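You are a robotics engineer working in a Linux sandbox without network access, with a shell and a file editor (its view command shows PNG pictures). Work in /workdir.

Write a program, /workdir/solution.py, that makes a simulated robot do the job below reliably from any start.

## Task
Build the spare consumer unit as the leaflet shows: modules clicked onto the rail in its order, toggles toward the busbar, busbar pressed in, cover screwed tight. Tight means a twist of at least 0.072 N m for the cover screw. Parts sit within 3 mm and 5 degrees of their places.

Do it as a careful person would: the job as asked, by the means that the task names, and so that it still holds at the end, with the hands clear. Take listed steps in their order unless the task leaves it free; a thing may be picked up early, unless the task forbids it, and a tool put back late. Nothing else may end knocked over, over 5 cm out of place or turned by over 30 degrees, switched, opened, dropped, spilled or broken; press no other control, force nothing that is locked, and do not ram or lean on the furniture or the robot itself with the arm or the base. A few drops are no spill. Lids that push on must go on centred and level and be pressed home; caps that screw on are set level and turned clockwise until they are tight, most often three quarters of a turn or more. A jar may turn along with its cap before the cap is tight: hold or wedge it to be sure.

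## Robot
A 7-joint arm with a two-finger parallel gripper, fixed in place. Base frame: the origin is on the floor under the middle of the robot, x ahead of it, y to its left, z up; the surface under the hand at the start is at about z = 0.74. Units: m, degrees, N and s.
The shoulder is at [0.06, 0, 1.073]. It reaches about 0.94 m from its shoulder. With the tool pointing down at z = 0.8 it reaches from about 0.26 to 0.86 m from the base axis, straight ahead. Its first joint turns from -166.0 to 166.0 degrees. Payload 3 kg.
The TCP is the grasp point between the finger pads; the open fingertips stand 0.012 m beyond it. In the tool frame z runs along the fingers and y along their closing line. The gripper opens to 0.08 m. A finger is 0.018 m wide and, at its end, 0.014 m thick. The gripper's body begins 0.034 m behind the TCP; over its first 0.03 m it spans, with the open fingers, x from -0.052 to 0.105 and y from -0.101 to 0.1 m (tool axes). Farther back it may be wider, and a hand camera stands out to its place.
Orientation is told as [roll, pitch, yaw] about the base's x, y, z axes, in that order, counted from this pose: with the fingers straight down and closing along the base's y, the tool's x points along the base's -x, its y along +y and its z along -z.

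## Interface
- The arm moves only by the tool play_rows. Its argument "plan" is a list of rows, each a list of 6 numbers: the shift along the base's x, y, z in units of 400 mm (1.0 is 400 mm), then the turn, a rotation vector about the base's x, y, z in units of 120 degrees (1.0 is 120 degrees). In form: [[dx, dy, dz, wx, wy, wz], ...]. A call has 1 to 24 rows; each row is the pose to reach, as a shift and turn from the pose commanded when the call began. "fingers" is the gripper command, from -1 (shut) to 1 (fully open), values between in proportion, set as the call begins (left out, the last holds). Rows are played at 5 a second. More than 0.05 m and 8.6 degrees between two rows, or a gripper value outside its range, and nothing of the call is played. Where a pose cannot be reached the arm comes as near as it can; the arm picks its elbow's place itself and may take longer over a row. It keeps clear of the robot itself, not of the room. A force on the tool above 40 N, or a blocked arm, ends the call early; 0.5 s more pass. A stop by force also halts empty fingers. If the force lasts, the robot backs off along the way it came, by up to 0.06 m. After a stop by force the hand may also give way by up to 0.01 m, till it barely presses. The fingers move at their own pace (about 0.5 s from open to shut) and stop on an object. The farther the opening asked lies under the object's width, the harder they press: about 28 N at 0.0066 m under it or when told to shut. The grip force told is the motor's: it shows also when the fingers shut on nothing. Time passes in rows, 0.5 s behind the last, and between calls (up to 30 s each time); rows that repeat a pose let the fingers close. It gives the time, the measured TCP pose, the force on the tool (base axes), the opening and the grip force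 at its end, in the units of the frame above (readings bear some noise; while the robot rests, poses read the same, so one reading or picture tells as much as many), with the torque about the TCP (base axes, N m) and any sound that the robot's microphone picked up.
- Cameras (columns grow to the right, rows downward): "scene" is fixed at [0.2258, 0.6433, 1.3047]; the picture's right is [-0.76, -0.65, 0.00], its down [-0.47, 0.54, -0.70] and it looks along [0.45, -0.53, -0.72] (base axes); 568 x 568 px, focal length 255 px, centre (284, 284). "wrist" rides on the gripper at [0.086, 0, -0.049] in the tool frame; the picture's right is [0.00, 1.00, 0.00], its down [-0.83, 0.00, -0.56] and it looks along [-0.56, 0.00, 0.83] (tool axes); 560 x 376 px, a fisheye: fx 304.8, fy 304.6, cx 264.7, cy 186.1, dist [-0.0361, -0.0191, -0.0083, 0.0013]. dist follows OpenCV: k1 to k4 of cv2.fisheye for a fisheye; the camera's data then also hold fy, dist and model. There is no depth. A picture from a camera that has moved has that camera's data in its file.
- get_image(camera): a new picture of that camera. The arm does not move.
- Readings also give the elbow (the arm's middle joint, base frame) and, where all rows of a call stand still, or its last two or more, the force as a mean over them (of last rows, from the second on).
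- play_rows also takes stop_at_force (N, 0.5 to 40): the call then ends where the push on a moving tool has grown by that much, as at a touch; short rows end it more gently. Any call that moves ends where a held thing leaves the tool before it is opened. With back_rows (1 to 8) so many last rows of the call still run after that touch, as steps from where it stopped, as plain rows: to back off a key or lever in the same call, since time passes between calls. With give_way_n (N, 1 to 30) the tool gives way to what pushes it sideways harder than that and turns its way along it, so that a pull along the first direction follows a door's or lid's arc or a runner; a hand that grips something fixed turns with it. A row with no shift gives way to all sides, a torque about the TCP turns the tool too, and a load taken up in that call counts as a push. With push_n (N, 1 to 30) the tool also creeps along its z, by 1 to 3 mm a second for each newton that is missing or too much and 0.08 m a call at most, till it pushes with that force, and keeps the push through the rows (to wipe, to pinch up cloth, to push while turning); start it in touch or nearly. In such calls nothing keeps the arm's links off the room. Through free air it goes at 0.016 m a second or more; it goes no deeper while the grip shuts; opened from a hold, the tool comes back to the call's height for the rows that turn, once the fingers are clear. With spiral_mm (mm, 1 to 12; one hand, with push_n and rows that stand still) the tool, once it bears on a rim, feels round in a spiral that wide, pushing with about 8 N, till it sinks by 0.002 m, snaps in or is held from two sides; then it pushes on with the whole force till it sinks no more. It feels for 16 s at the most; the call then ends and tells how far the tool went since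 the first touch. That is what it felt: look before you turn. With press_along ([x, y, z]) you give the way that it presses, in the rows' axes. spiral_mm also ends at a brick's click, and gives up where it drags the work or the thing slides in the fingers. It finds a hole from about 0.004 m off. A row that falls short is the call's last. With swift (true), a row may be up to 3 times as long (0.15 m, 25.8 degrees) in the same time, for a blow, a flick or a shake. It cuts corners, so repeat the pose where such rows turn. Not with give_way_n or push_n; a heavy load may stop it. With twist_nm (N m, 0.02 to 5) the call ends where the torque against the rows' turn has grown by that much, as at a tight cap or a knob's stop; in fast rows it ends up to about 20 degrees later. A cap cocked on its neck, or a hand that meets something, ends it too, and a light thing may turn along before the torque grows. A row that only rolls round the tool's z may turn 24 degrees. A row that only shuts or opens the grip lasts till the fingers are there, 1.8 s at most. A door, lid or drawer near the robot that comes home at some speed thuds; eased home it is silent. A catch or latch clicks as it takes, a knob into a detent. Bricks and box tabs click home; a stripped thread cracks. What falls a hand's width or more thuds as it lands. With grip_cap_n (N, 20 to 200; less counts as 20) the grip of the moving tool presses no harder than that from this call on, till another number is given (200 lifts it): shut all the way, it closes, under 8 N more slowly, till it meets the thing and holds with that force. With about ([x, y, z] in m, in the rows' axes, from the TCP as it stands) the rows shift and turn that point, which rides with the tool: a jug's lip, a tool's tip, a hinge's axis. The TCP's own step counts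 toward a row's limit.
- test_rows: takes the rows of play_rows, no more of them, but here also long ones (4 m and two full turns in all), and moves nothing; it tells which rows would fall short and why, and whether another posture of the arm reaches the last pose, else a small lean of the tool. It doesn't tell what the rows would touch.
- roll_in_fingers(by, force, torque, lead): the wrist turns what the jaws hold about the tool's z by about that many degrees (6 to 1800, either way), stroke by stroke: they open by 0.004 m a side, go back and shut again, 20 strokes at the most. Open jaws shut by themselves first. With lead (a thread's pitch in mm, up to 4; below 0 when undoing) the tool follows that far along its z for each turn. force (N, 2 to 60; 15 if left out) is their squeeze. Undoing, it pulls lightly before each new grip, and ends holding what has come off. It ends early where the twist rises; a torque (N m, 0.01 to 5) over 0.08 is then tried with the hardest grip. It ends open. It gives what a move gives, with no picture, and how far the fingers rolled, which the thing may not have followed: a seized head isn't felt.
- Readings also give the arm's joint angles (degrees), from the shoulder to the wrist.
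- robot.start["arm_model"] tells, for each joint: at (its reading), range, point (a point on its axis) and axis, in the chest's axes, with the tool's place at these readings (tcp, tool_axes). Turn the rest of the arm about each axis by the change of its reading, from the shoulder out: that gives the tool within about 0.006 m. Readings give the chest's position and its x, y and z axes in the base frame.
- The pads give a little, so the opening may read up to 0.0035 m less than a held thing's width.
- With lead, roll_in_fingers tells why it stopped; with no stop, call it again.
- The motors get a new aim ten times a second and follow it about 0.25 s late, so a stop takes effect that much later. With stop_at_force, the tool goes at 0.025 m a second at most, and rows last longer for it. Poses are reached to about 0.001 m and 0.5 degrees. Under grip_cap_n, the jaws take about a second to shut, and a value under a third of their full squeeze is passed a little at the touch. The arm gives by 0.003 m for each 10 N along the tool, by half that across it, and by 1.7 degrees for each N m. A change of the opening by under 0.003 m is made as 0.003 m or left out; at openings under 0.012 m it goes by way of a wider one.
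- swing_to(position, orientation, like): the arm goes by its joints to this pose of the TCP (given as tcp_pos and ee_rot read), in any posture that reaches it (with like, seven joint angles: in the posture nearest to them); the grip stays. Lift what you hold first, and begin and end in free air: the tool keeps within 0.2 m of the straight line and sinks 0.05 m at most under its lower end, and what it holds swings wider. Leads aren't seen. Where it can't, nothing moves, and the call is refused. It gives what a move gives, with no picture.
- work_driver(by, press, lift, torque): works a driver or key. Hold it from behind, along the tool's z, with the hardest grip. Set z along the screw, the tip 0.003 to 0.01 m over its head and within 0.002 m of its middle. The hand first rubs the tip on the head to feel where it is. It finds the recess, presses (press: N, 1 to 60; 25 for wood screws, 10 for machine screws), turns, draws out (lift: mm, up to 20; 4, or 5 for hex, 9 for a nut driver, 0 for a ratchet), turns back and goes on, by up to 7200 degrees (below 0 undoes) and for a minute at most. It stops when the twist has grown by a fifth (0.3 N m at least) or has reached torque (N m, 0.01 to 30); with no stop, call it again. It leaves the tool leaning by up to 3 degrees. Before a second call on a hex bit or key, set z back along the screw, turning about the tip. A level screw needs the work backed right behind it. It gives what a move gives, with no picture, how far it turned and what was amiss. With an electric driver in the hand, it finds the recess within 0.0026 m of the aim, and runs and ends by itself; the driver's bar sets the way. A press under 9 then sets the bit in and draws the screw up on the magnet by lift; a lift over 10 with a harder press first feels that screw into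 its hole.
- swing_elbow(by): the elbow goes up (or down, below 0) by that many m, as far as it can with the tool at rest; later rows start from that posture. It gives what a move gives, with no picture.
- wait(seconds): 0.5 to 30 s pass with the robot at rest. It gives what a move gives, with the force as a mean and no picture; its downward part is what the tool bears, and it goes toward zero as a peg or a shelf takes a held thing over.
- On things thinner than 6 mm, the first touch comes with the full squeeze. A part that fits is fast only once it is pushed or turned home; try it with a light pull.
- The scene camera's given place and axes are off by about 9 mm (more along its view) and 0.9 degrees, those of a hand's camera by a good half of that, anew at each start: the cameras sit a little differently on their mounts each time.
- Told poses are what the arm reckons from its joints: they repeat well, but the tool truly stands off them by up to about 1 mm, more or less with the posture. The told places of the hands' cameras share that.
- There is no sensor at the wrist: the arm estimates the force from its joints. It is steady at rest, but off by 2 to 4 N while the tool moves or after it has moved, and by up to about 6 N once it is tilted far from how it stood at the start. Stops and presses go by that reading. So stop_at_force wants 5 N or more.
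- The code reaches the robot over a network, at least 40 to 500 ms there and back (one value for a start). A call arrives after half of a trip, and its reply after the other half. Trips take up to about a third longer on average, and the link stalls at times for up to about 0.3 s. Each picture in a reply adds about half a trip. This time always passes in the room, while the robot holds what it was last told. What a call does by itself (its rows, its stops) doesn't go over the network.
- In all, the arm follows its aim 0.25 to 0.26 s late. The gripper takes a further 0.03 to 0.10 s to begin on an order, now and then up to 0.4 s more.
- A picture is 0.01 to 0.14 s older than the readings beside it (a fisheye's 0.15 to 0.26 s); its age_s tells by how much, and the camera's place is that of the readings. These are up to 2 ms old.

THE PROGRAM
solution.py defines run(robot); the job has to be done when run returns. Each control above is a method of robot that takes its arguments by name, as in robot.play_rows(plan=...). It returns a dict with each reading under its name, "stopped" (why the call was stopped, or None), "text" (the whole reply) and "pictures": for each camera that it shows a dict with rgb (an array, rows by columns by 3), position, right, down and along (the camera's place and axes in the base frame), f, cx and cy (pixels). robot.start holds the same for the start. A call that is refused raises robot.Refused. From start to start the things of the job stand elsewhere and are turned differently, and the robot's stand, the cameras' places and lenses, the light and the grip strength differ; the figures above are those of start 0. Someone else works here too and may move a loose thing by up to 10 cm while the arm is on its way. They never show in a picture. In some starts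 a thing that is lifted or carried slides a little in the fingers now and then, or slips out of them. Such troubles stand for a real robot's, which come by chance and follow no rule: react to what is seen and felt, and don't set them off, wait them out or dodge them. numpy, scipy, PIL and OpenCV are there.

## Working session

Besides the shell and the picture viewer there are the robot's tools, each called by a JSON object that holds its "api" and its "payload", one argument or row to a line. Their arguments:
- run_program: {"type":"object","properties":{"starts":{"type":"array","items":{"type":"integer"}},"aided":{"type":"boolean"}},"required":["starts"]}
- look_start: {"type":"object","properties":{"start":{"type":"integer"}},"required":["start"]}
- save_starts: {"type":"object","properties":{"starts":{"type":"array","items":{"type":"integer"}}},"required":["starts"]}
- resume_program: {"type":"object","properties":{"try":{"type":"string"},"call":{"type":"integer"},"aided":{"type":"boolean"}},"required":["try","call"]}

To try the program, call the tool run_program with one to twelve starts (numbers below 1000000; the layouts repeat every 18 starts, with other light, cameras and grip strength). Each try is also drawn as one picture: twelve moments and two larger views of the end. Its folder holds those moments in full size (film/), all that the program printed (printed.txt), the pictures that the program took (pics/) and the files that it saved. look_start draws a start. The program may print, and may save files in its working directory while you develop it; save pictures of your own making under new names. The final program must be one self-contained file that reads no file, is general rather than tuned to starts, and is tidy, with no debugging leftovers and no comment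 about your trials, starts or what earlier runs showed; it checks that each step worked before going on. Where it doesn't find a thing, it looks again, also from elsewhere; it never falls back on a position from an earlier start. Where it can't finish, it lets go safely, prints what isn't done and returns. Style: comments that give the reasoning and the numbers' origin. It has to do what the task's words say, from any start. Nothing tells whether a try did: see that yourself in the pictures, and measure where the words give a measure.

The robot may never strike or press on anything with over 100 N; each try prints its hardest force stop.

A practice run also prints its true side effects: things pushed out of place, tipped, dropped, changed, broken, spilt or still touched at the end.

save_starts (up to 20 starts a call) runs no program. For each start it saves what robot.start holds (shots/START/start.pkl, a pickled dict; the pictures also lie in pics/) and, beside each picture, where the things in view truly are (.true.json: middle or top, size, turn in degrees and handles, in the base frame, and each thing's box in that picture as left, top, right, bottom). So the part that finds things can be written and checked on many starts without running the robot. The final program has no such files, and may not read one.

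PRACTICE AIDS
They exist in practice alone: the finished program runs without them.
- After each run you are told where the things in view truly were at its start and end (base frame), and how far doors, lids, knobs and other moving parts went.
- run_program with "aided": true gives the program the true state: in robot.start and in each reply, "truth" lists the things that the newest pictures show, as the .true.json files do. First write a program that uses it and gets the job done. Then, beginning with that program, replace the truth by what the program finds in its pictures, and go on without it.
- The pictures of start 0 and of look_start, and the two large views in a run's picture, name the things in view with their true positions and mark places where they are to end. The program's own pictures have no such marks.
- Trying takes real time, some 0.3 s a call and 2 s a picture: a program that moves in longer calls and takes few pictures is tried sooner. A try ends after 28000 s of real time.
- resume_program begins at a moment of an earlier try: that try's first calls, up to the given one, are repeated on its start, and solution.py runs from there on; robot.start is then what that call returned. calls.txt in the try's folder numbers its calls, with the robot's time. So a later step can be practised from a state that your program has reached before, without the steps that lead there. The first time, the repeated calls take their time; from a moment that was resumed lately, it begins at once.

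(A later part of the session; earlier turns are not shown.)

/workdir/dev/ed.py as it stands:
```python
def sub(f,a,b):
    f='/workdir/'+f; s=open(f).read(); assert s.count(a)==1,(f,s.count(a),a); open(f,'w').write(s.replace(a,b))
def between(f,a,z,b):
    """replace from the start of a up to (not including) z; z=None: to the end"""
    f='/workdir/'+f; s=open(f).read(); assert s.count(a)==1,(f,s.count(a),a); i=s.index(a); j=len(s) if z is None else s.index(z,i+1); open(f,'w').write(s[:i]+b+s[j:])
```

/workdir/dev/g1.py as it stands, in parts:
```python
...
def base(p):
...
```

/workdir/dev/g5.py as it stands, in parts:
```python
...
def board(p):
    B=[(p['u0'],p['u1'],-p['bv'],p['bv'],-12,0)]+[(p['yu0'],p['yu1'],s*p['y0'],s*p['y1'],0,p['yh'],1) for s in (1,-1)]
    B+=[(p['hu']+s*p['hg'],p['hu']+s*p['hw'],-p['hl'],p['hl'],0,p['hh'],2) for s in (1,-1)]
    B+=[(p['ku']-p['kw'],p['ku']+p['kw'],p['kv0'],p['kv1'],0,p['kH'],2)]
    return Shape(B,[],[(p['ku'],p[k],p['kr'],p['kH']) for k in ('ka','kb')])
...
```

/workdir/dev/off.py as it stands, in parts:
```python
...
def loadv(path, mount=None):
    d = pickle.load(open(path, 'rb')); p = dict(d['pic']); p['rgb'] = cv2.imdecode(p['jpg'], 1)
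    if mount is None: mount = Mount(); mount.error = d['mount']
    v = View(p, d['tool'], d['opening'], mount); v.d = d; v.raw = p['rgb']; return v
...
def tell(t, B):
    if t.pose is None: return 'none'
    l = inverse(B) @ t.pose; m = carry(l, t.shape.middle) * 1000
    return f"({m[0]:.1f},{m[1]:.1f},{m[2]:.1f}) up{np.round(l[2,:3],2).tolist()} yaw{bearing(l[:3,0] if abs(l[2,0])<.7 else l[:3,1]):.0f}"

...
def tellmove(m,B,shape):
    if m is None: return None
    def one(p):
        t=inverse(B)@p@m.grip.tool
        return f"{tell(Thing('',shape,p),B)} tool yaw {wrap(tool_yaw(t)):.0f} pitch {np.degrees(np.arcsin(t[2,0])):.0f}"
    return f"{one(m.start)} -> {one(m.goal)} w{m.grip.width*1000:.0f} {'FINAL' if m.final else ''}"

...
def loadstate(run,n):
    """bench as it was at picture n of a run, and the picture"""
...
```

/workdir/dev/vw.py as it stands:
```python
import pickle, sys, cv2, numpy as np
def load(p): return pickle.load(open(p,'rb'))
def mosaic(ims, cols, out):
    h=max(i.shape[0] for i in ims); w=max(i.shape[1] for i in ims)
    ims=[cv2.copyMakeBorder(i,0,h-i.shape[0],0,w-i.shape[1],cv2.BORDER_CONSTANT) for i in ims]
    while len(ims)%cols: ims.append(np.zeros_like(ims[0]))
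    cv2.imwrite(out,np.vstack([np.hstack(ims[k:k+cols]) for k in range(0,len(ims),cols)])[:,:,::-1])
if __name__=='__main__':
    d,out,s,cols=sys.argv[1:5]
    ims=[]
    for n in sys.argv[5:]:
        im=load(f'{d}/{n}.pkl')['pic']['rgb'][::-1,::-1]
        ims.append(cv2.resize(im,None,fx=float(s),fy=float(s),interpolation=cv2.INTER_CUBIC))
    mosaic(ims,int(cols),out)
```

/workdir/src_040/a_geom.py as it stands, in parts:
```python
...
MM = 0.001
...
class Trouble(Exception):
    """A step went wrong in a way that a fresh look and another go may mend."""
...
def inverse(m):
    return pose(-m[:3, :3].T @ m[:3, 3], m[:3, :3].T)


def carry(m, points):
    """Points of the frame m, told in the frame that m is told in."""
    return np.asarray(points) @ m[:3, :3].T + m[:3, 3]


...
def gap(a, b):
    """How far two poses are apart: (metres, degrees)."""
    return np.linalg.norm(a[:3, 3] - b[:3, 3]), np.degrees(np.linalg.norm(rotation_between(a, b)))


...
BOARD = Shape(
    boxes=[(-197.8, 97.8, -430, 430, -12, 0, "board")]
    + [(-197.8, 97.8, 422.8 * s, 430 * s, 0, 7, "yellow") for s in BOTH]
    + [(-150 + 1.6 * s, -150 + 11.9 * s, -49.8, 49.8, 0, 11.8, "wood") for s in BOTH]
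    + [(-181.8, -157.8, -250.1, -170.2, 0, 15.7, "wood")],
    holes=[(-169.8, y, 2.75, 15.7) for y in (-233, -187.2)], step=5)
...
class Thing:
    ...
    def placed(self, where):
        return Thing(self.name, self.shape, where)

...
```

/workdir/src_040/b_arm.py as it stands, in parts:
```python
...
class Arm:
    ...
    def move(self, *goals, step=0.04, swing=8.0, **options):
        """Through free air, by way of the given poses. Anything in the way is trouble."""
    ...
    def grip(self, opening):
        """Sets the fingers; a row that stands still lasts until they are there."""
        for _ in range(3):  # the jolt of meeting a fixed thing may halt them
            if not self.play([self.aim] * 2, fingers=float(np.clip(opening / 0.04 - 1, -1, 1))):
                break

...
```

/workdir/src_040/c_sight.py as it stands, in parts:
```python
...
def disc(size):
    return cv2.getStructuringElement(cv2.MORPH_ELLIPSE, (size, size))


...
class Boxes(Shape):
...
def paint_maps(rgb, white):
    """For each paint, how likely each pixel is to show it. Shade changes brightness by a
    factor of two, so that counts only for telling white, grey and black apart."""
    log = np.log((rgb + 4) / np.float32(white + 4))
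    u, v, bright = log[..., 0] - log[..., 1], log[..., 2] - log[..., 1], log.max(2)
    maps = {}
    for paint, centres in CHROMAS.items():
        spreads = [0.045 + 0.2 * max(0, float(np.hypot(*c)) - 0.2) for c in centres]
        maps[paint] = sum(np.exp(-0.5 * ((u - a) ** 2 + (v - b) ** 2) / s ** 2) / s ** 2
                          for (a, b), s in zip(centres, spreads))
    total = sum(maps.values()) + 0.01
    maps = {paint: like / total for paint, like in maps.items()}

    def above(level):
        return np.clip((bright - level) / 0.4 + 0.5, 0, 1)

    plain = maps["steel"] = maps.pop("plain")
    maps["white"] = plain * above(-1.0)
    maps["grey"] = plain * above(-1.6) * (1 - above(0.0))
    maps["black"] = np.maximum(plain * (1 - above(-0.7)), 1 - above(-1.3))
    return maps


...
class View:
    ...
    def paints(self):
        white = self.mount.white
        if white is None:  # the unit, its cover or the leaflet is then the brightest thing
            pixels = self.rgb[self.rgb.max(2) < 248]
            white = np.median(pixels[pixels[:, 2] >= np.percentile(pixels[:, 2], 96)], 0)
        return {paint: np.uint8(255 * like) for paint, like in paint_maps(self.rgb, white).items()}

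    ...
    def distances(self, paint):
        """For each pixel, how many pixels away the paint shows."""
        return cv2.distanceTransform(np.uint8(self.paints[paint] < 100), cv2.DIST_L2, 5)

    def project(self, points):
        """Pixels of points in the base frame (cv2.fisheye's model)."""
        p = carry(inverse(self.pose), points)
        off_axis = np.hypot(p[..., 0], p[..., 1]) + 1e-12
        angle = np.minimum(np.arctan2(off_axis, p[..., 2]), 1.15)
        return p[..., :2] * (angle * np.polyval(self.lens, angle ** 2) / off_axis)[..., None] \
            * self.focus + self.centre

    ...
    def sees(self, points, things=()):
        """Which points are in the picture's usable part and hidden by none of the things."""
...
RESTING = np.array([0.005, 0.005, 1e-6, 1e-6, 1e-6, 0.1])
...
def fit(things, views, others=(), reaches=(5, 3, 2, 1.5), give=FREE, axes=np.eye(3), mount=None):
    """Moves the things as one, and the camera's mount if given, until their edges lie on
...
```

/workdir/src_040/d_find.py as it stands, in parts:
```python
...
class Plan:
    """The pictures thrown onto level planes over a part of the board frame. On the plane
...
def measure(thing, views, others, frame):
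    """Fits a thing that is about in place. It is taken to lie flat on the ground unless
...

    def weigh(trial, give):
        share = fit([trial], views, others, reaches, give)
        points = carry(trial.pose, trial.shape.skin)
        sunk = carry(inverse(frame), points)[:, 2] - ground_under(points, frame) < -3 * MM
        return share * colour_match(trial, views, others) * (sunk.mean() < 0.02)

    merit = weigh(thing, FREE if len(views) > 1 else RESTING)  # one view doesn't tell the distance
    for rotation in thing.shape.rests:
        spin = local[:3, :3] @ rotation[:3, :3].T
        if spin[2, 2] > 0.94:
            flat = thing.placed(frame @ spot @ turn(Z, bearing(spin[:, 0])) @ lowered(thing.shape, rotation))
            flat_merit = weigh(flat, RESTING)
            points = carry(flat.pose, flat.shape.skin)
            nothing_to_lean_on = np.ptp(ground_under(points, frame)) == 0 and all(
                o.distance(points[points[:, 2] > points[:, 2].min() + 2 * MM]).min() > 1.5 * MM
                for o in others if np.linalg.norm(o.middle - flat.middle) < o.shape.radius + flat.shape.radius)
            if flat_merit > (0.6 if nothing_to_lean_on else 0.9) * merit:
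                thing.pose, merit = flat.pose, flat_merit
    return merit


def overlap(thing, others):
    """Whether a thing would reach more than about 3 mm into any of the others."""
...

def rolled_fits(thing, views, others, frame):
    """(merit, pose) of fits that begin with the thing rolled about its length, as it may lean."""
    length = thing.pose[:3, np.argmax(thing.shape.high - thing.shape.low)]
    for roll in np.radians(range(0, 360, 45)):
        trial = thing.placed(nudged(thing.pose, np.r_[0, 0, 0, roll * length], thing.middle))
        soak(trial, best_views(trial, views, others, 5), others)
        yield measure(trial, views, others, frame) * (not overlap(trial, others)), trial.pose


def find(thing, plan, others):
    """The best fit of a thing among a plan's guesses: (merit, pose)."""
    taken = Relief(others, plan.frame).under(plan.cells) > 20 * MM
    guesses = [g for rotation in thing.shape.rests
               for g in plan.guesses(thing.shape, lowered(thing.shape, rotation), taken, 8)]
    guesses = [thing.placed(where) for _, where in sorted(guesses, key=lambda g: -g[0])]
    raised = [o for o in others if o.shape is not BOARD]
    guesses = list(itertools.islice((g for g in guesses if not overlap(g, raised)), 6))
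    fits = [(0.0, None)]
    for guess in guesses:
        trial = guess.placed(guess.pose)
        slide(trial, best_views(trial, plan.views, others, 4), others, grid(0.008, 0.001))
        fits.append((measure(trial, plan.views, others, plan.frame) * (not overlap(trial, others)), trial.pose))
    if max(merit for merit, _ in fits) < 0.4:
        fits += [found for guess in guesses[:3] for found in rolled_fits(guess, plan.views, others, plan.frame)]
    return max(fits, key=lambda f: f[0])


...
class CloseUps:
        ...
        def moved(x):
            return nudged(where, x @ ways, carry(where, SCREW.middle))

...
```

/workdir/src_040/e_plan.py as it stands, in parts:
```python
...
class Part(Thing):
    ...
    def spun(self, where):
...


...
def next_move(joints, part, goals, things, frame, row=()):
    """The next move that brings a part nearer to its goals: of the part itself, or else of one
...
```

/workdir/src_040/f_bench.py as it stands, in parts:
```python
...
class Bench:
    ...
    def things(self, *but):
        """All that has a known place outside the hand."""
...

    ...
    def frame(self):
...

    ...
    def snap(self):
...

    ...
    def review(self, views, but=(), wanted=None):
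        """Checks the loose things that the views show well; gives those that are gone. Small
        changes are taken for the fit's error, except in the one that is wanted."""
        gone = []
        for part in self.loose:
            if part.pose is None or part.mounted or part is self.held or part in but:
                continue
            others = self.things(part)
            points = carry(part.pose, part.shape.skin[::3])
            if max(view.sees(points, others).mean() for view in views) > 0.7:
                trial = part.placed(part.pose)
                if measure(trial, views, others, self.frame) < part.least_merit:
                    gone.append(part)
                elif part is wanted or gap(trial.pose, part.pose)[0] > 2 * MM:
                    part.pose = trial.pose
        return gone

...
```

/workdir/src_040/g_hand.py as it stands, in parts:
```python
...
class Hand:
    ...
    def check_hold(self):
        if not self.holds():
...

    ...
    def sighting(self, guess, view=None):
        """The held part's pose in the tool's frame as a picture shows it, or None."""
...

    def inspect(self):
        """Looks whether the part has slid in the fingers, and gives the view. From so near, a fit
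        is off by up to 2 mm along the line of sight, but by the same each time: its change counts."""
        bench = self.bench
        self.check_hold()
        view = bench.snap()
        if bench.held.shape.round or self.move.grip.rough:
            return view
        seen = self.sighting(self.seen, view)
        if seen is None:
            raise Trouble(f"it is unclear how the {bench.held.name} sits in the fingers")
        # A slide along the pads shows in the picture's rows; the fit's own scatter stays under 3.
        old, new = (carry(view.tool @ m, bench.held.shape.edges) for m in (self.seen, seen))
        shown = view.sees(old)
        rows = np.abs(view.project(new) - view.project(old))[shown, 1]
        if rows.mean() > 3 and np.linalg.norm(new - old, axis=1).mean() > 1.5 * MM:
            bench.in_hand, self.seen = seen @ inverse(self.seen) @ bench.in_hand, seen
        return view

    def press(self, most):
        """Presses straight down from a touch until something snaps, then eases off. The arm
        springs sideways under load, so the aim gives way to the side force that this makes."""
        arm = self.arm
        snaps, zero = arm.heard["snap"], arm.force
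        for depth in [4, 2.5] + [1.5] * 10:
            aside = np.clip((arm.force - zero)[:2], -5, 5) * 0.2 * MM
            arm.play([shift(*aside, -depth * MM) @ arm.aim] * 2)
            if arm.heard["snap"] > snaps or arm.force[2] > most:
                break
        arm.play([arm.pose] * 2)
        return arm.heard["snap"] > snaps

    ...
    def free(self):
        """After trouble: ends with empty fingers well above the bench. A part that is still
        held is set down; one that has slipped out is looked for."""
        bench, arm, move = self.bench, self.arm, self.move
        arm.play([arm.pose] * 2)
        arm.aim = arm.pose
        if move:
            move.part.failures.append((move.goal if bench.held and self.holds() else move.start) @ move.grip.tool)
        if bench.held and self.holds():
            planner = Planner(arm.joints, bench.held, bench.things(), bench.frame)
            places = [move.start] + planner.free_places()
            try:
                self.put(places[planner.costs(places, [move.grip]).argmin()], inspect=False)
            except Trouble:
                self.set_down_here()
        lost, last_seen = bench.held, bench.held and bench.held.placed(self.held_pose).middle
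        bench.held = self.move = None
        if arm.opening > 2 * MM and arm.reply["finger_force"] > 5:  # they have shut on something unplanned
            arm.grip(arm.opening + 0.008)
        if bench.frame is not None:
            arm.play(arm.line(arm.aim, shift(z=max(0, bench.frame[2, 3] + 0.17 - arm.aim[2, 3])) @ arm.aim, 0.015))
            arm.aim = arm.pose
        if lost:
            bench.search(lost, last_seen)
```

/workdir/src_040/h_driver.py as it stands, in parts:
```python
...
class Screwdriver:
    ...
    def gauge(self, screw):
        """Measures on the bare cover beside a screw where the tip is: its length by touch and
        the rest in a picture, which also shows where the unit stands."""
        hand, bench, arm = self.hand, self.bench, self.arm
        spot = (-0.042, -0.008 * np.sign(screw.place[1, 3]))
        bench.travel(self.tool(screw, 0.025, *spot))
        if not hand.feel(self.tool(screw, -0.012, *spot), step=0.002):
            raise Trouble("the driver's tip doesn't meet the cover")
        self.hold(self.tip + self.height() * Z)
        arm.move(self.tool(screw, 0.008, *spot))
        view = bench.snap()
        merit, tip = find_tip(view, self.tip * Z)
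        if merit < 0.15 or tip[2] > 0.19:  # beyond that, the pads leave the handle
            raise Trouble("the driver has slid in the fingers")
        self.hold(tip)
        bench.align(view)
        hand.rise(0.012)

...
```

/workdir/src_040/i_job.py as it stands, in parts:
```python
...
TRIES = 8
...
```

```bash
cd /workdir && cat src/e_plan.py; grep -n -A8 "^DRIVER" src/a_geom.py; grep -n -A6 "^LEAFLET" src/a_geom.py
```

```text
# ---------------------------------------------------------------------------- room for the hand

class Relief:
    """The height of the highest thing over each square mm of the board frame. What is
    clear of it can also come straight down to there and leave straight up."""

    CORNER, SIZE = np.array([-0.4, -0.75]), np.array([900, 1500])

    def __init__(self, things, frame):
        self.frame = frame
        heights = np.full(self.SIZE, BENCH, np.float32)
        boxes = [carry(inverse(frame) @ thing.pose, list(itertools.product(*hull)))
                 for thing in things for hull in thing.shape.slices]
        for corners in sorted(boxes, key=lambda c: c[:, 2].max()):
            footprint = cv2.convexHull(np.int32((corners[:, :2] - self.CORNER)[:, ::-1] / MM * 16))
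            cv2.fillConvexPoly(heights, footprint, float(corners[:, 2].max()), shift=4)
        self.widened = {0: heights}
        self.holes = [carry(thing.pose, hole[[0, 1, 3]]) for thing in things for hole in thing.shape.holes]

    def widen(self, margin):
        if margin not in self.widened:
            self.widened[margin] = cv2.dilate(self.widened[0], disc(2 * margin + 1))
        return self.widened[margin]

    def under(self, points, margin=0):
        """The greatest height within a margin (mm) of each point of the board frame."""
        cells = np.clip((points[..., :2] - self.CORNER) / MM + 0.5, 0, self.SIZE - 1).astype(np.int32)
        return self.widen(margin)[cells[..., 0], cells[..., 1]]

    def clearance(self, poses, points, margin):
        """For each pose: how high over all things a cloud of points stays that rides on it."""
        local = np.float32(inverse(self.frame) @ np.reshape(poses, (-1, 4, 4)))
        spots = np.float32(points) @ local[:, :3, :3].transpose(0, 2, 1) + local[:, None, :3, 3]
        return (spots[..., 2] - self.under(spots, margin)).min(1)


def swept(profile, ys, step):
    """Points round a profile in the tool's x and z, at each of the ys (mm)."""
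    profile = np.array(profile, float)
    ring = np.vstack([np.linspace(a, b, int(np.ceil(np.linalg.norm(b - a) / step)), endpoint=False)
                      for a, b in zip(profile, np.roll(profile, -1, 0))])
    return np.array([(x, y, z) for x, z in ring for y in ys]) * MM


# The hand, from the task's figures: its tapered body, the camera's cube on its stalk, the
# box on the other side, and the wrist.
FINGERTIP = 12.3 * MM
HAND = np.vstack([
    swept([(-24, -34), (24, -34), (32, -70), (32, -104), (-32, -104), (-32, -70)], np.linspace(-101, 101, 27), 9),
    swept([(70, -52), (84, -43), (100, -52), (107, -64), (100, -85), (30, -105), (30, -85)], np.linspace(-21, 21, 6), 9),
    swept([(-53, -45), (-28, -45), (-28, -104), (-53, -104)], np.linspace(-21, 21, 6), 9),
    swept([(-48, -104), (48, -104), (55, -260), (-55, -260)], np.linspace(-45, 45, 7), 16)])
FINGER = np.vstack([swept([(-9, 12.3), (9, 12.3), (9, -6), (-9, -6)], np.linspace(0, 14, 6), 3),
                    swept([(-10.5, -6), (10.5, -6), (10.5, -20), (-10.5, -20)], (0, 7, 14, 17, 20), 4),
                    swept([(-10.5, -20), (10.5, -20), (10.5, -36), (-10.5, -36)], (5, 12, 19, 23, 27), 4)])
# The forearm and the joints behind the wrist are taken as a row of balls.
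BALL = 0.075 * unit(np.array(list(itertools.product((-1, -0.5, 0, 0.5, 1), (-1, -0.5, 0, 0.5, 1), (-1, -0.2)))))


def fingers(opening):
    one = FINGER + opening / 2 * Y
    return np.vstack([one, one * (1, -1, 1)])


def forearm_room(joints, relief, angles):
    """How high over all things the forearm stays in each posture. Near the wrist it bulges
    out to one side, along the sixth joint's axis."""
    _, axes, points = joints.forward(np.radians(angles))
    elbow, wrist = points[:, 3], points[:, 5]
    middles = [wrist + (elbow - wrist) * part + aside * axes[:, 5]
               for part, aside in ((0, 0), (0, 0.06), (0.2, 0.04), (0.4, 0))]
    balls = carry(inverse(relief.frame), np.stack(middles, 1))[:, :, None] + BALL
    return (balls[..., 2] - relief.under(balls, 15)).min((1, 2))


def arm_ease(joints, relief, tools):
    """Joints.solve's ease, but -1 also where the forearm would meet something. In a hard pose
    the arm may well hold its elbow lower than the model does."""
    angles, ease = joints.solve(tools)
    return np.where(forearm_room(joints, relief, angles) > 0.04 * (ease <= HARD), ease, -1.0)


# ---------------------------------------------------------------------------- grips

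# tool: the tool's pose in the part's frame; room: how far each finger stands off before it
# shuts; cost: how much less sure the grip is than the part's best one; mounts: whether the
# part can be put in its place with it; rough: whether it may turn any way in the pads.
Grip = collections.namedtuple("Grip", "tool width room cost mounts rough", defaults=[False])


def both_ways(at, down, closing, width, room, cost, mounts=False):
    """The two grips with the TCP at a point and the fingers along down (mm)."""
    return [Grip(pose(np.array(at) * MM, np.column_stack([np.cross(y, down), y, down])),
                 width * MM, room * MM, cost, mounts) for y in (closing, -closing)]


def sin_cos(degrees):
    return np.sin(np.radians(degrees)), np.cos(np.radians(degrees))


def module_grips(shape):
    """A module is longer than the jaws open, so it is mostly taken by the ends of its nose.
    Leaning fingers turn a lying module upright, or reach a far one."""
    half = float(shape.high[1] / MM)
    grips = []
    for lean in (0, 12, 24, 35, 45, 55, 65, 75, 90):
        s, c = sin_cos(lean)
        height = 44.1 + 2 + 12.3 * c + 9 * s  # the finger's lowest corner clears the shoulder
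        insets = [0] * (lean < 50) + [half] * (lean > 20) + [half - 8] * (lean > 20 and half > 12)
        for side, inset in itertools.product(BOTH if lean else (1,), insets):
            # The fingers are wider than a module, so they keep 2 mm away from its neighbour.
            grips += both_ways((0, -side * inset + 2 * (lean < 20), height), (0, side * s, -c), X, 44.8, 6,
                               0.3 * (inset == half), mounts=lean < 20)
    for lean in (0, -20, 20, -35, 35, -50, 50):  # by the nose's sides, to move it only
        s, c = sin_cos(lean)
        grips += both_ways((0, 0, 56), (s, 0, -c), Y, 2 * half, 5, 0.3)
    for side, lean in itertools.product(BOTH, (0, -20, 20)):  # lying, from notch to nose
        s, c = sin_cos(lean)
        grips += both_ways((4, -side * (half - 1), 36.6), (s, side * c, 0), Z, 62.8, 5, 0.5)
    return grips


def busbar_grips():
    """By the ends of its tab. The fingers' end faces just clear the bar, and when they lean,
    the ground that it lies on. Leaning most, they get only half of the tab, so they go nearest."""
    grips = []
    for lean, side in itertools.product((0, 15, 25, 40, 45, 50, 55, 78, 90), BOTH):
        s, c = sin_cos(lean)
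        x = 3.5 - 9 * c if lean > 20 else 0
        z = (17.3 if 30 < lean < 60 else 18.3) + (9 * s if x - 9 * c > -4.2 else (x + 4.2) * s / c)
        grips += both_ways((side * (x - 12.3 * s), 0, z + 12.3 * c), (side * s, 0, -c), Y, 27.8, 6, 0, mounts=lean < 55)
    # Lying, from its back to its prongs' tips, to move it only. Of a leaning finger, the part
    # that is lower than the prongs lies 5 mm behind the middle of its end.
    for side, (lean, y) in itertools.product(BOTH, [(0, 0), *itertools.product((0, -30, 30), (-27, 27, -45, 45))]):
        s, c = sin_cos(lean)
        width = 16.8 if y else 25.8
        grips += both_ways((side * (3.5 - 12.3 * c - 9 * abs(s)), y + 5 * np.sign(lean) - 12.3 * s, width / 2),
                           (side * c, s, 0), Z, width, 5, 1 + abs(y) / 40 + abs(lean) / 10)
    return grips


def cover_grips():
    return [grip for side, lean in itertools.product(BOTH, (0, -15, 15)) for s, c in [sin_cos(lean)]
            for grip in both_ways((46 * side, 0, 40.2 + 12.3 * c + 9 * abs(s)), (0, s, -c), X, 11.4, 8,
                                  abs(lean) / 10, mounts=True)]


def screw_grips():
    """By the head, which comes 2.5 mm inside the fingers' ends and as far inside their
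    corners, so that leaning fingers reach it on the ground. Leaning by 50 degrees there, the
    most that the hand allows, they have to lean by 31 degrees to hold it upright."""
    grips = both_ways((0, 0, 8.8), -Z, X, 8.4, 4, 0, mounts=True)
    for lean, x in itertools.product((31, 41, 56, 81, 106, 130, 155), (-6.2, 0, 6.2)):
        s, c = sin_cos(lean)
        grips += both_ways((0, x * c + 9.8 * s, -2 - x * s + 9.8 * c), (0, -s, -c), X, 8.4, 4,
                           0.5 * (lean > 31), mounts=lean < 45)
    return grips


def driver_grips():
    """By the handle, so near to its butt that this can swing in between the fingers; by the
    handle's neck or, at a pinch, by the shank to move it only."""
    places = ((178, 32.5, (57, 72, 87), 0), (135, 28.5, (60, 87, 115), 1), (116, 25.5, (60, 87, 115), 2),
              (92, 5.4, (87, 110), 6))
    return [grip for z, width, leans, cost in places for lean, room in itertools.product(leans, (6, 3))
            for s, c in [sin_cos(lean)] for up in [1 if width > 6 else 5]
            for grip in both_ways((0, up * s, z + up * c), (0, -s, -c), X, width, room, cost + (room < 6), lean == 57)]


class Part(Thing):
    """A loose thing with its grips and its place in the unit (base's frame). It is the same
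    again when turned about its z by any of spins."""

    def __init__(self, name, shape, place, grips, spins=(0,)):
        super().__init__(name, shape)
        self.place, self.grips, self.spins = place, grips, spins
        self.home = None  # where it lay when it was first taken
        self.mounted, self.tight = False, False
        self.failures = []  # the tool's poses at which something went wrong with it
        # True edge fits have merits from 0.33 up, false ones up to 0.15. A screw's silhouette
        # gives 0.75 or more, a stain on the bench up to 0.6.
        self.least_merit = 0.65 if shape is SCREW else 0.2

    def spun(self, where):
        return [where @ turn(Z, spin) for spin in self.spins]


Move = collections.namedtuple("Move", "part start grip goal final cost")


class Planner:
    """Finds the cheapest way to bring a part to its place, by one grip or by way of
    free places on the bench where it is put down and taken anew."""

    def __init__(self, joints, part, others, frame):
        self.joints, self.part, self.others, self.frame = joints, part, others, frame
        self.relief = Relief(others, frame)
        self.onward = 0.0  # what first_move found to be left to pay by way of the best stop

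    def strain(self, tools):
        """What the arm's posture adds to the cost of each pose, and each failure there before."""
        parts = np.array_split(tools, 1 + len(tools) // 1000)
        ease = np.concatenate([arm_ease(self.joints, self.relief, part) for part in parts])
        costs = np.where(ease > 4, np.maximum(0, 20 - ease) ** 2 / 50 + 5 * (ease <= HARD), np.inf)
        for failed in self.part.failures:
            costs += 2 * (np.abs((tools - failed) * (1, 1, 1, 10)).max((1, 2)) < 0.15)  # 9 degrees, 15 mm
        return costs

    def costs(self, poses, grips=None):
        """For each of the part's poses and each grip: its cost, or infinity."""
        relief, grips = self.relief, grips or self.part.grips
        tools = np.reshape(poses, (-1, 1, 4, 4)) @ np.array([grip.tool for grip in grips])
        tilt = np.degrees(np.arccos(np.clip(-tools[..., 2, 2], -1, 1)))
        costs = np.where((tilt < 76) & (np.abs(tools[..., 2, 1]) < 0.4), (tilt / 50) ** 2, np.inf)
        for k, grip in enumerate(grips):
            tips = fingers(grip.width + 2 * grip.room)
            # Cloud, margin beside it (mm) and under it, and the cost of having less.
            for cloud, beside, below, cost in ((tips, 1, 0.2 * MM, np.inf), (HAND, 5, 1.5 * MM, np.inf),
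                                               (tips, 5, 0, 1), (HAND, 15, 6 * MM, 1)):
                live = np.flatnonzero(np.isfinite(costs[:, k]))
                costs[live, k] += np.where(relief.clearance(tools[live, k], cloud, beside) > below, 0, cost)
            costs[:, k] += grip.cost
        live = np.isfinite(costs)
        if live.any():
            costs[live] += self.strain(tools[live])
        return costs

    def free_places(self, keep_off=None, rests=None):
        """Resting poses on the roomiest flat spots of board and bench that the arm reaches
        well, away from a point that is to be cleared."""
        relief, shape = self.relief, self.part.shape
        spots = grid(0.6, 0.01)
        x0, x1, y0, y1 = BENCH_TOP
        inside = np.minimum.reduce([spots[:, 0] - x0, x1 - spots[:, 0], spots[:, 1] - y0, y1 - spots[:, 1]])
        reach = np.linalg.norm((carry(self.frame, spots) - self.joints.points[0])[:, :2], axis=1)
        spots = spots[(inside > 0.05) & (reach > 0.33) & (reach < 0.74)]
        if keep_off is not None:
            spots = spots[np.linalg.norm((carry(self.frame, spots) - keep_off)[:, :2], axis=1) > 0.17]
        spots[:, 2] = ground_under(carry(self.frame, spots), self.frame)
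        # Roomy is far from the things that stand high, and from any step.
        cells = np.int32((spots[:, :2] - relief.CORNER) / MM).T
        heights = relief.widen(0)
        to_high, to_step = (cv2.distanceTransform(np.uint8(free), cv2.DIST_L2, 3)[cells[0], cells[1]] for free in
                            (heights < 25 * MM, relief.widen(1) == heights))
        roominess = np.where(to_step > 14, np.minimum(to_high, 130) + 2 * np.minimum(to_step, 50), -1)
        places = []
        for _ in range(16):
            best = roominess.argmax()
            if roominess[best] < 0:
                break
            roominess[np.linalg.norm(spots - spots[best], axis=1) < 0.06] = -1
            for rotation, yaw in itertools.product(rests or shape.rests, range(0, 360, 30)):
                place = pose(spots[best]) @ turn(Z, yaw) @ lowered(shape, rotation)
                points = carry(place, shape.skin[::2])
                level = spots[best, 2]
                if relief.under(points, 5).max() < level + MM and relief.under(points).min() > level - MM \
                        and points[:, 0].min() > x0 + 0.01 and np.abs(points[:, 1]).max() < y1 - 0.01:
                    places.append(self.frame @ place)
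        return places

    def ladders(self):
        """A lying busbar has to be turned by 90 degrees, but at the unit the hand can lean by only
        25 with ease. So on its way it may lean on the board's edge like a ladder, prongs down."""
        places, tilt = [], 28
        s, c = sin_cos(tilt)
        for side, y in itertools.product(BOTH, np.arange(-0.35, 0.36, 0.05)) if self.part.shape is BUSBAR else ():
            edge = (BOARD.low if side > 0 else BOARD.high)[0]
            place = self.frame @ shift(edge - side * (4.7 * MM - BENCH * s) / c, y, BENCH) @ turn(Y, side * tilt)
            if all(t.distance(carry(place, BUSBAR.edges[::9])).min() > 0.012 for t in self.others if t.shape is not BOARD):
                places.append(place)
        return places

    def enters_part(self, where, grip):
        """Whether the open fingers would come down on the part itself, as they may on a tilted one."""
        tips = carry(grip.tool, fingers(grip.width + 2 * grip.room)[::2])
        return any(self.part.shape.distance(tips + lift * where[2, :3]).min() < 0 for lift in np.arange(0, 0.02, 0.002))

    def first_move(self, goals, stops=()):
        """The first move of the cheapest way to one of the goals, or None; without goals, it
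        ends on one of the stops. Each putting down costs 3, each metre carried to it 2."""
        part = self.part
        starts, places = part.spun(part.pose), [*goals, *stops]
        taking = self.costs(starts)
        for start, grip in np.argwhere(np.isfinite(taking)) if not part.shape.round else ():
            taking[start, grip] += 6 * self.enters_part(starts[start], part.grips[grip])
        if not places or not np.isfinite(taking).any():
            return None
        costs = self.costs(places)
        costs[:len(goals), [not grip.mounts for grip in part.grips]] = np.inf
        away = np.array([np.linalg.norm(place[:3, 3] - starts[0][:3, 3]) for place in places])
        left = np.r_[np.zeros(len(goals)), np.full(len(stops), np.inf)]
        for _ in range(3):
            by_grip = (costs + left[:, None]).min(0)
            left = np.minimum(left, (costs + by_grip).min(1) + 3 + 2 * away)
        if not goals:  # where it is easily taken again
            left = costs.min(1) + 2 * away
        self.onward = left[len(goals):].min(initial=np.inf)
        total = taking.min(0) + costs + left[:, None]
        place, grip = np.unravel_index(total.argmin(), total.shape)
        if np.isfinite(total.min()):
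            return Move(part, starts[taking[:, grip].argmin()], part.grips[grip], places[place],
                        bool(place < len(goals)), total.min())
        return None

    def hand_turns(self, step, pitches, rolls):
        """Orientations of the tool, and the cost of each one's lean."""
        angles = list(itertools.product(range(0, 360, step), pitches, rolls))
        return (np.array([self.frame @ tool_pose((0, 0, 0), yaw, pitch) @ turn(X, roll) for yaw, pitch, roll in angles]),
                np.abs(angles) @ (0, 1 / 30, 1 / 10))

    def screw_pinches(self):
        """(tool, opening, cost) with the fingers just over the ground and the head between them."""
        part = self.part
        tips, head = fingers(25 * MM), carry(part.pose, -2 * MM * Z)
        ground = self.frame[2, 3] + self.relief.under(carry(inverse(self.frame) @ part.pose, SCREW_RINGS)).min()
        ground = max(ground, carry(part.pose, SCREW_RINGS)[:, 2].min() - 2 * MM)
        for tool, cost in zip(*self.hand_turns(10, (0, -2, 2, -4, 4, -7, 7, -12, 12, -20, 20, -30, 30),
                                               (0, -2.5, 2.5, -5, 5, -10, 10))):
            sunk = (tips @ tool[2, :3]).min()
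            skew = abs(tool[:3, 1] @ part.pose[:3, 2])  # best held across or end to end
            for along in (0, -3, 3, -6, 6):
                at = part.middle + along * MM * tool[:3, 0]
                at = at + (ground + 0.5 * MM - sunk - at[2]) / tool[2, 2] * tool[:3, 2]
                x, _, z = np.abs((head - at) @ tool[:3, :3]) / MM
                if x < 10 and z < 12:
                    yield pose(at, tool[:3, :3]), 25, \
                        cost + 3 * skew * np.sqrt(1 - skew ** 2) + max(0, x - 5) / 2 + max(0, z - 9)

    def face_pinches(self):
        """(tool, opening, cost) with the pads within 35 degrees of two opposite faces."""
        part, shape = self.part, self.part.shape
        turns, costs = self.hand_turns(15, (0, -15, 15, -30, 30, -45, 45), (0, -8, 8, -16, 16))
        depths, cells = np.arange(1, 72) * MM, set()
        for point, normal in zip(shape.skin, shape.normals):
            solid = depths[shape.distance(point - np.outer(depths, normal)) < 0]
            width = solid.max(initial=MM)
            middle = point - normal * width / 2
            cell = (*np.round(middle / (5 * shape.step)), *np.round(np.abs(normal) * 2))
            if width < min(69, 1.5 * len(solid)) * MM and cell not in cells:
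                cells.add(cell)
                skews = np.degrees(np.arccos(np.minimum(np.abs(turns[:, :3, 1] @ part.pose[:3, :3] @ normal), 1)))
                lever = np.linalg.norm(middle - shape.middle) / (25 * MM)
                for k, shallow, room in itertools.product(np.flatnonzero(skews < 35), (0, 1), (12, 24)):
                    at = carry(part.pose, middle) - 7 * MM * shallow * turns[k, :3, 2]
                    yield pose(at, turns[k, :3, :3]), min(80, 4 * round((width / MM + room) / 4)), \
                        costs[k] + skews[k] / 15 + lever + shallow

    def pinch(self):
        """For a part in a tight spot or an odd pose: a move to a free place with any pose of the
        hand that gets some of it between the pads, however it then turns in them. Or None."""
        part, screw = self.part, self.part.shape is SCREW
        options = list(self.screw_pinches() if screw else self.face_pinches())
        if not options:
            return None
        tools, openings, costs = map(np.array, zip(*options))
        relief = self.relief if screw else Relief([*self.others, part], self.frame)
        for body, beside, below, cost in ((False, 1, 0.2 * MM, np.inf), (True, 1, MM, np.inf), (False, 3, 0, 1),
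                                          (True, 3, 2 * MM, 2), (True, 6, 3 * MM, 1), (True, 12, 6 * MM, 1)):
            for opening in set(openings):
                live, cloud = np.flatnonzero(np.isfinite(costs) & (openings == opening)), fingers(opening * MM)
                for some in np.array_split(live, 1 + len(live) // 500):
                    costs[some] += np.where(relief.clearance(tools[some], HAND if body else cloud, beside) > below, 0, cost)
        best = np.argsort(costs)[:600]
        costs = costs[best] + self.strain(tools[best])
        if not np.isfinite(costs.min()):
            return None
        best = best[costs.argmin()]
        grip = Grip(inverse(part.pose) @ tools[best], (openings[best] - 6) * MM, 3 * MM, 0, False, rough=True)
        goal = self.landing(grip)
        return None if goal is None else Move(part, part.pose, grip, goal, False, 4 + costs.min())

    def landing(self, grip):
        """Where to let a pinched part go: on a free place, with the hand leant so that the part is
        near to a pose in which it rests, and will be easily taken from that. Or None."""
        part, shape, options = self.part, self.part.shape, []
        tips = carry(grip.tool, fingers(grip.width + 2 * grip.room))
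        for pitch, roll in itertools.product(range(-45, 46, 15), (0, -22, 22)):
            held = tool_pose((0, 0, 0), 0, pitch) @ turn(X, roll) @ inverse(pose(rotation=grip.tool[:3, :3]))
            tilts = [min(np.linalg.norm(held[2, :3] - spun[2, :3]) for spun in part.spun(rest)) for rest in shape.rests]
            drop = max(0, -carry(lowered(shape, held), tips)[:, 2].min())
            options.append((2 * min(tilts) + 0.6 * tilts[0] + drop / (20 * MM) + abs(pitch) / 150 + abs(roll) / 60, held, drop))
        for _, held, drop in sorted(options, key=lambda option: option[0])[:4]:
            places = np.reshape(self.free_places(part.middle, [held]), (-1, 4, 4))
            if len(places):
                costs = self.costs(shift(z=drop + 2 * MM) @ places, [grip])[:, 0] + np.minimum(self.costs(places).min(1), 10) \
                    + 4 * np.linalg.norm(places[:, :3, 3] - part.middle, axis=1)
                if np.isfinite(costs.min()):
                    return shift(z=drop + 2 * MM) @ places[costs.argmin()]
        return None


def next_move(joints, part, goals, things, frame, row=()):
    """The next move that brings a part nearer to its goals: of the part itself, or else of one
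    of the fewest loose neighbours without which there is room to take it. For a part that has
    fallen into the unit, modules may have to come off the row again, the last one first."""
    def planner(mover, gone=()):
        return Planner(joints, mover, [t for t in things if t is not mover and t not in gone], frame)

    def best(planner, pinching):
        direct = planner.first_move(goals)
        if direct and direct.cost < 3.5:  # no way by a stop costs less
            return direct
        move = planner.first_move(goals, planner.free_places() + planner.ladders() if goals else planner.free_places(part.middle))
        to_beat = (move.cost if move else 1000) - planner.onward
        pinch = pinching and to_beat > 5 and planner.pinch()
        return pinch if pinch and pinch.cost < to_beat else move

    near = sorted((t for t in things if t is not part and isinstance(t, Part) and not t.mounted),
                  key=lambda t: t.distance([part.middle])[0])[:5]
    near = [t for t in near if t.distance([part.middle])[0] < 0.2]
    groups = [gone for count in range(5) for gone in itertools.combinations(near, count)]
    # A pinch does a screw no harm. For the other parts it comes second to moving neighbours.
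    ways = [*itertools.product((False, True)[part.shape is SCREW:], groups),
            *((True, (*row[::-1][:count + 1], *near)) for count in range(len(row)))]
    for pinching, gone in ways:
        move = best(planner(part, gone), pinching)
        if move and not gone:
            return move
        for mover in map(planner, gone if move else ()):
            move = mover.first_move((), mover.free_places(part.middle)) or pinching and mover.pinch()
            if move:
                return move
    raise Trouble(f"there is no way to take the {part.name}")
283:DRIVER = Shape(cylinders=[(0, 0, *section) for section in (
284-    (2.5, 1, 104, "steel"), (11.5, 104, 106, "orange"), (12.7, 106, 128, "orange"), (13.2, 128, 134, "black"),
285-    (14.3, 134, 143, "black"), (15.4, 143, 160, "black"), (16, 160, 189, "black"), (15.8, 189, 195, "orange"),
286-    (14.4, 195, 199, "orange"), (12.5, 199, 202, "orange"), (10.6, 202, 204, "orange"))], step=2, rests=(87,))
287-
288-
289-def module_shape(units, nose, toggle):
290-    """A module on its foot, x along its length; slot and toggle are at the end toward -x."""
291-    half = 9 * units - 0.27
262:LEAFLET = Shape([(0, 3, -210, 210, 0, 297, "white")], step=6)
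263:LEAFLET.slices = np.array([[(0, 3), (-210, 210), (z, z + 2)] for z in range(0, 297, 2)]) * MM
264:LEAFLET.rests = [shift(z=5 * MM) @ turn(Y, 30)]
265-
266-COVER = Shape(
267-    boxes=[(23 * s, 78.3 * s, -131.4, 131.4, 33.7, 36.7, "white") for s in BOTH]
268-    + [(-23, 23, 99.5 * s, 131.4 * s, 33.7, 36.7, "white") for s in BOTH]
269-    + [(75.5 * s, 78.3 * s, -131.4, 131.4, 0, 33.7, "white") for s in BOTH]
270-    + [(-75.5, 75.5, 128.5 * s, 131.4 * s, 0, 33.7, "white") for s in BOTH]
```

```bash
cd /workdir && for f in runs/0[234]*/log.txt; do t=$(grep "\]   tip " $f | sed 's/.*\[ *[-0-9.]* *[-0-9.]* *\([0-9.]*\) *\]/\1/' | tr '\n' ' '); [ -n "$t" ] && echo "$(echo $f | cut -d/ -f2): $t"; done | tail -42
```

```text
032_start18: 177.7 177.6 177.8 177.7 177.8 177.7 182.1 182. 178.3 178.2 
032_start21: 178.7 178.9 178.7 177.6 177.6 177.3 177.5 177.2 177.1 177.5 177.3 177.5 178.6 178.4 177.1 176.9 
032_start23: 177.8 177.6 177.7 177.7 177.8 
032_start27: 178.2 178.3 178.3 178.3 178.2 178.3 178.8 179.1 178.7 178.8 177.8 177.6 178.5 178.4 178.3 178.2 178.2 
033_start18: 179.7 179.9 178. 178.1 
033_start22: 177.9 177.6 
033_start24: 177.9 177.4 177.3 177.3 179.7 183.5 
034_start36: 177. 176.9 
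034_start41: 177.5 177.4 
036_start47: 176.6 176.7 176.6 
036_start53: 177.4 179.8 180. 183.4 
036_start55: 177.9 177.7 177.8 
039_start1: 178.1 177.9 
039_start13: 176.9 177. 177. 
039_start2: 177. 176.9 176.8 
039_start6: 178. 180.6 180.6 180.6 180.8 180.4 180.6 182.2 182. 184.4 
040_start19: 177.3 177.5 
040_start25: 178.3 178.2 181.3 
040_start34: 177.8 181.2 183.4 183.5 183.5 183.6 186.5 
040_start39: 177.4 181.3 184. 179.2 183.6 183.5 186.4 186.2 189.5 
040_start62: 178.3 178.2 181.2 
```

```bash
cd /workdir && cat > /tmp/e1.py <<'E'
from ed import *
c='/workdir/src/c_sight.py'; d='/workdir/src/d_find.py'; f='/workdir/src/f_bench.py'; g='/workdir/src/g_hand.py'; h='/workdir/src/h_driver.py'; i='/workdir/src/i_job.py'; e='/workdir/src/e_plan.py'
sub(c,'''    maps["black"] = np.maximum(plain * (1 - above(-0.7)), 1 - above(-1.3))
''','''    # Right under a lamp, black is only darker than what surrounds it, and orange, with its red
    # clipped, looks the same as wood.
    hollow = np.clip((cv2.morphologyEx(bright, cv2.MORPH_BLACKHAT, disc(15)) - 0.25) / 0.4, 0, 1)
    maps["black"] = np.maximum.reduce([plain * (1 - above(-0.7)), 1 - above(-1.3), hollow])
    maps["orange"] = np.maximum(maps["orange"], 0.45 * ((rgb[..., 0] > 248) & (v < -0.33)))
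''')
sub(c,'''        return cv2.distanceTransform(np.uint8(self.paints[paint] < 100), cv2.DIST_L2, 5)
''','''        return np.minimum(cv2.distanceTransform(np.uint8(self.paints[paint] < 100), cv2.DIST_L2, 5), 1000)
''')
sub(d,'''    for rotation in thing.shape.rests:
        spin = local[:3, :3] @ rotation[:3, :3].T
        if spin[2, 2] > 0.94:
''','''    grounded = carry(local, thing.shape.edges)[:, 2].min() < 0.02  # else it lies on other things
    for rotation in thing.shape.rests:
        spin = local[:3, :3] @ rotation[:3, :3].T
        if grounded and spin[2, 2] > 0.94:
''')
sub(d,'''            if flat_merit > (0.6 if nothing_to_lean_on else 0.9) * merit:
''','''            if flat_merit > (0.6 if nothing_to_lean_on else 0.9) * merit and not overlap(flat, raised(others)):
''')
sub(d,'''def rolled_fits(''','''def raised(things):
    return [thing for thing in things if thing.shape is not BOARD]


def rolled_fits(''')
sub(d,'''    raised = [o for o in others if o.shape is not BOARD]
    guesses = list(itertools.islice((g for g in guesses if not overlap(g, raised)), 6))
''','''    guesses = list(itertools.islice((g for g in guesses if not overlap(g, raised(others))), 6))
''')
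sub(f,'''                if measure(trial, views, others, self.frame) < part.least_merit:
                    gone.append(part)
                elif part is wanted or gap(trial.pose, part.pose)[0] > 2 * MM:
                    part.pose = trial.pose
''','''                if measure(trial, views, others, self.frame) > part.least_merit:
                    if part is wanted or gap(trial.pose, part.pose)[0] > 2 * MM:
                        part.pose = trial.pose
                elif fit([part.placed(part.pose)], views, others, (3, 2, 1.5), RESTING) < 0.55:
                    gone.append(part)  # glare may spoil its paints, but not its edges
''')
between(g,'''    def inspect(self):''','''    def press(''','''    def differ(self, a, b, view):
        """Whether two poses of the held part differ by more than a fit's scatter. A slide along
        the pads shows in the picture's rows, where that scatter stays under 3 pixels."""
        a, b = (carry(view.tool @ m, self.bench.held.shape.edges) for m in (a, b))
        rows = np.abs(view.project(a) - view.project(b))[view.sees(a), 1]
        return rows.mean() > 3 and np.linalg.norm(a - b, axis=1).mean() > 1.5 * MM

    def inspect(self):
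        """Looks whether the part has slid in the fingers, and gives the view. From so near, a fit
        is off by up to 2 mm along the line of sight, but by the same each time: its change counts."""
        bench = self.bench
        self.check_hold()
        view = bench.snap()
        if bench.held.shape.round or self.move.grip.rough:
            return view
        seen = self.sighting(self.seen, view)
        if seen is None:
            raise Trouble(f"it is unclear how the {bench.held.name} sits in the fingers")
        if self.differ(self.seen, seen, view) and self.differ(bench.in_hand, seen, view):
            # A first picture that is further off than that was spoilt, or the part had already moved.
            before = bench.in_hand if self.differ(bench.in_hand, self.seen, view) else self.seen
            bench.in_hand, self.seen = seen @ inverse(before) @ bench.in_hand, seen
        return view

''')
sub(h,'''tip[2] > 0.19:  # beyond that, the pads leave the handle''','''tip[2] > 0.184:  # 8 mm more, and the pads leave the handle''')
sub(e,'places = ((178, 32.5,','places = ((175, 32.5,')
sub(i,'''            except Trouble:
                if count == TRIES:''','''            except (Trouble, ValueError):  # the latter from a fit or a plan that has nothing to go on
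                if count == TRIES:''')
E
PYTHONPATH=dev python3 /tmp/e1.py && grep -n "178\|177" src/*.py; grep -n "class Trouble" -A12 src/a_geom.py
```

```text
24:class Trouble(Exception):
25-    """A step went wrong in a way that a fresh look and another go may mend."""
26-
27-
28-class Lost(Exception):
29-    """A part is nowhere on the bench."""
30-
31-
32-class NoWay(Trouble):
33-    """The arm can't get to a pose; it hasn't moved."""
34-
35-
36-# ---------------------------------------------------------------------------- posesTraceback (most recent call last):
  File "/tmp/e1.py", line 3, in <module>
    sub(c,'''    maps["black"] = np.maximum(plain * (1 - above(-0.7)), 1 - above(-1.3))
    ~~~^^^^^^^^^^^^^^^^^^^^^^^^^^^^^^^^^^^^^^^^^^^^^^^^^^^^^^^^^^^^^^^^^^^^^^^^^^^^^^^^
    ''','''    # Right under a lamp, black is only darker than what surrounds it, and orange, with its red
    ^^^^^^^^^^^^^^^^^^^^^^^^^^^^^^^^^^^^^^^^^^^^^^^^^^^^^^^^^^^^^^^^^^^^^^^^^^^^^^^^^^^^^^^^^^^^^^^^^^^^^^
    ...<3 lines>...
        maps["orange"] = np.maximum(maps["orange"], 0.45 * ((rgb[..., 0] > 248) & (v < -0.33)))
        ^^^^^^^^^^^^^^^^^^^^^^^^^^^^^^^^^^^^^^^^^^^^^^^^^^^^^^^^^^^^^^^^^^^^^^^^^^^^^^^^^^^^^^^
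    ''')
    ^^^^
  File "/workdir/dev/ed.py", line 2, in sub
    f='/workdir/'+f; s=open(f).read(); assert s.count(a)==1,(f,s.count(a),a); open(f,'w').write(s.replace(a,b))
                       ~~~~^^^
FileNotFoundError: [Errno 2] No such file or directory: '/workdir//workdir/src/c_sight.py'
```

```bash
cd /workdir && sed -i "s#'/workdir/src/#'src/#g" /tmp/e1.py && PYTHONPATH=dev python3 /tmp/e1.py && grep -n "178\|177" src/*.py; cat > dev/c3.py <<'E'
from off import *
# the driver on the cover: re-measured in one view, then planned for
b,v=loadstate('040_start32',129)
p=b.driver; print('before',tell(p,b.frame))
print('gone',b.review([v],(),p),tell(p,b.frame))
m=next_move(b.arm.joints,p,p.spun(b.frame@p.place),b.things(),b.frame); print(tellmove(m,b.frame,p.shape))
# the bright start
b0,_=loadstate('040_start30',24)
for n in (24,30,35,44,49,54,77,80,82):
    b,v=loadstate('040_start30',n)
    for p,q in zip(b.loose,b0.loose):
        if p.pose is None: p.pose=q.pose
    print(n,[t.name for t in b.review([v])])
b,_=loadstate('040_start30',19)
views=[loadv(f'/workdir/runs/040_start30/v{n:03d}.pkl',b.mount) for n in range(9,20)]
b.mount.error=b0.mount.error; b.board.pose=b0.board.pose; b.base.pose=b0.base.pose; b.leaflet.pose=b0.leaflet.pose
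plan=Plan(views,b.frame,(-0.28, 0.2, -0.52, 0.52),.003)
for p in b.loose:
    m,p.pose=find(p,plan,b.things()); print(p.name,round(m,2),tell(p,b.frame))
E
export OMP_NUM_THREADS=1; time ./o c3.py
```

```text
before (-67.4,-82.2,81.4) up[0.0, 0.96, 0.29] yaw108
gone [] (-67.6,-82.5,81.4) up[-0.0, 0.96, 0.29] yaw108
(-67.6,-82.5,81.4) up[-0.0, 0.96, 0.29] yaw108 tool yaw 18 pitch 16 -> (-169.8,-69.7,61.8) up[-0.0, 0.84, 0.54] yaw-180 tool yaw 90 pitch 0 w32 FINAL
24 []
30 []
35 []
44 []
49 []
54 []
77 []
80 []
82 []
cover 0.58 (10.0,-287.8,25.7) up[-0.0, -0.0, 1.0] yaw-180
screwdriver 0.32 (-115.3,-295.3,11.8) up[0.0, 1.0, 0.05] yaw180
green breaker 0.46 (-115.2,294.9,37.6) up[-0.0, -0.0, 1.0] yaw0
red breaker 0.54 (14.4,189.8,37.6) up[0.0, -0.0, 1.0] yaw-0
blue breaker 0.59 (-115.0,194.9,37.7) up[0.0, -0.0, 1.0] yaw-0
blue breaker 0.45 (-115.2,384.9,37.6) up[-0.0, 0.0, 1.0] yaw1
yellow breaker 0.48 (14.5,389.6,37.6) up[0.0, 0.0, 1.0] yaw0
yellow breaker 0.44 (-115.1,244.8,37.6) up[0.0, -0.0, 1.0] yaw-0
main switch 0.55 (14.5,259.8,37.6) up[0.0, -0.0, 1.0] yaw-0
safety switch 0.56 (14.5,329.7,37.6) up[0.0, 0.0, 1.0] yaw0
blank module 0.61 (-115.2,339.9,34.0) up[-0.0, 0.0, 1.0] yaw0
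busbar 0.45 (-187.7,39.0,4.2) up[-1.0, 0.0, 0.0] yaw-111
real	0m34.151s
user	0m33.960s
sys	0m0.172s
```

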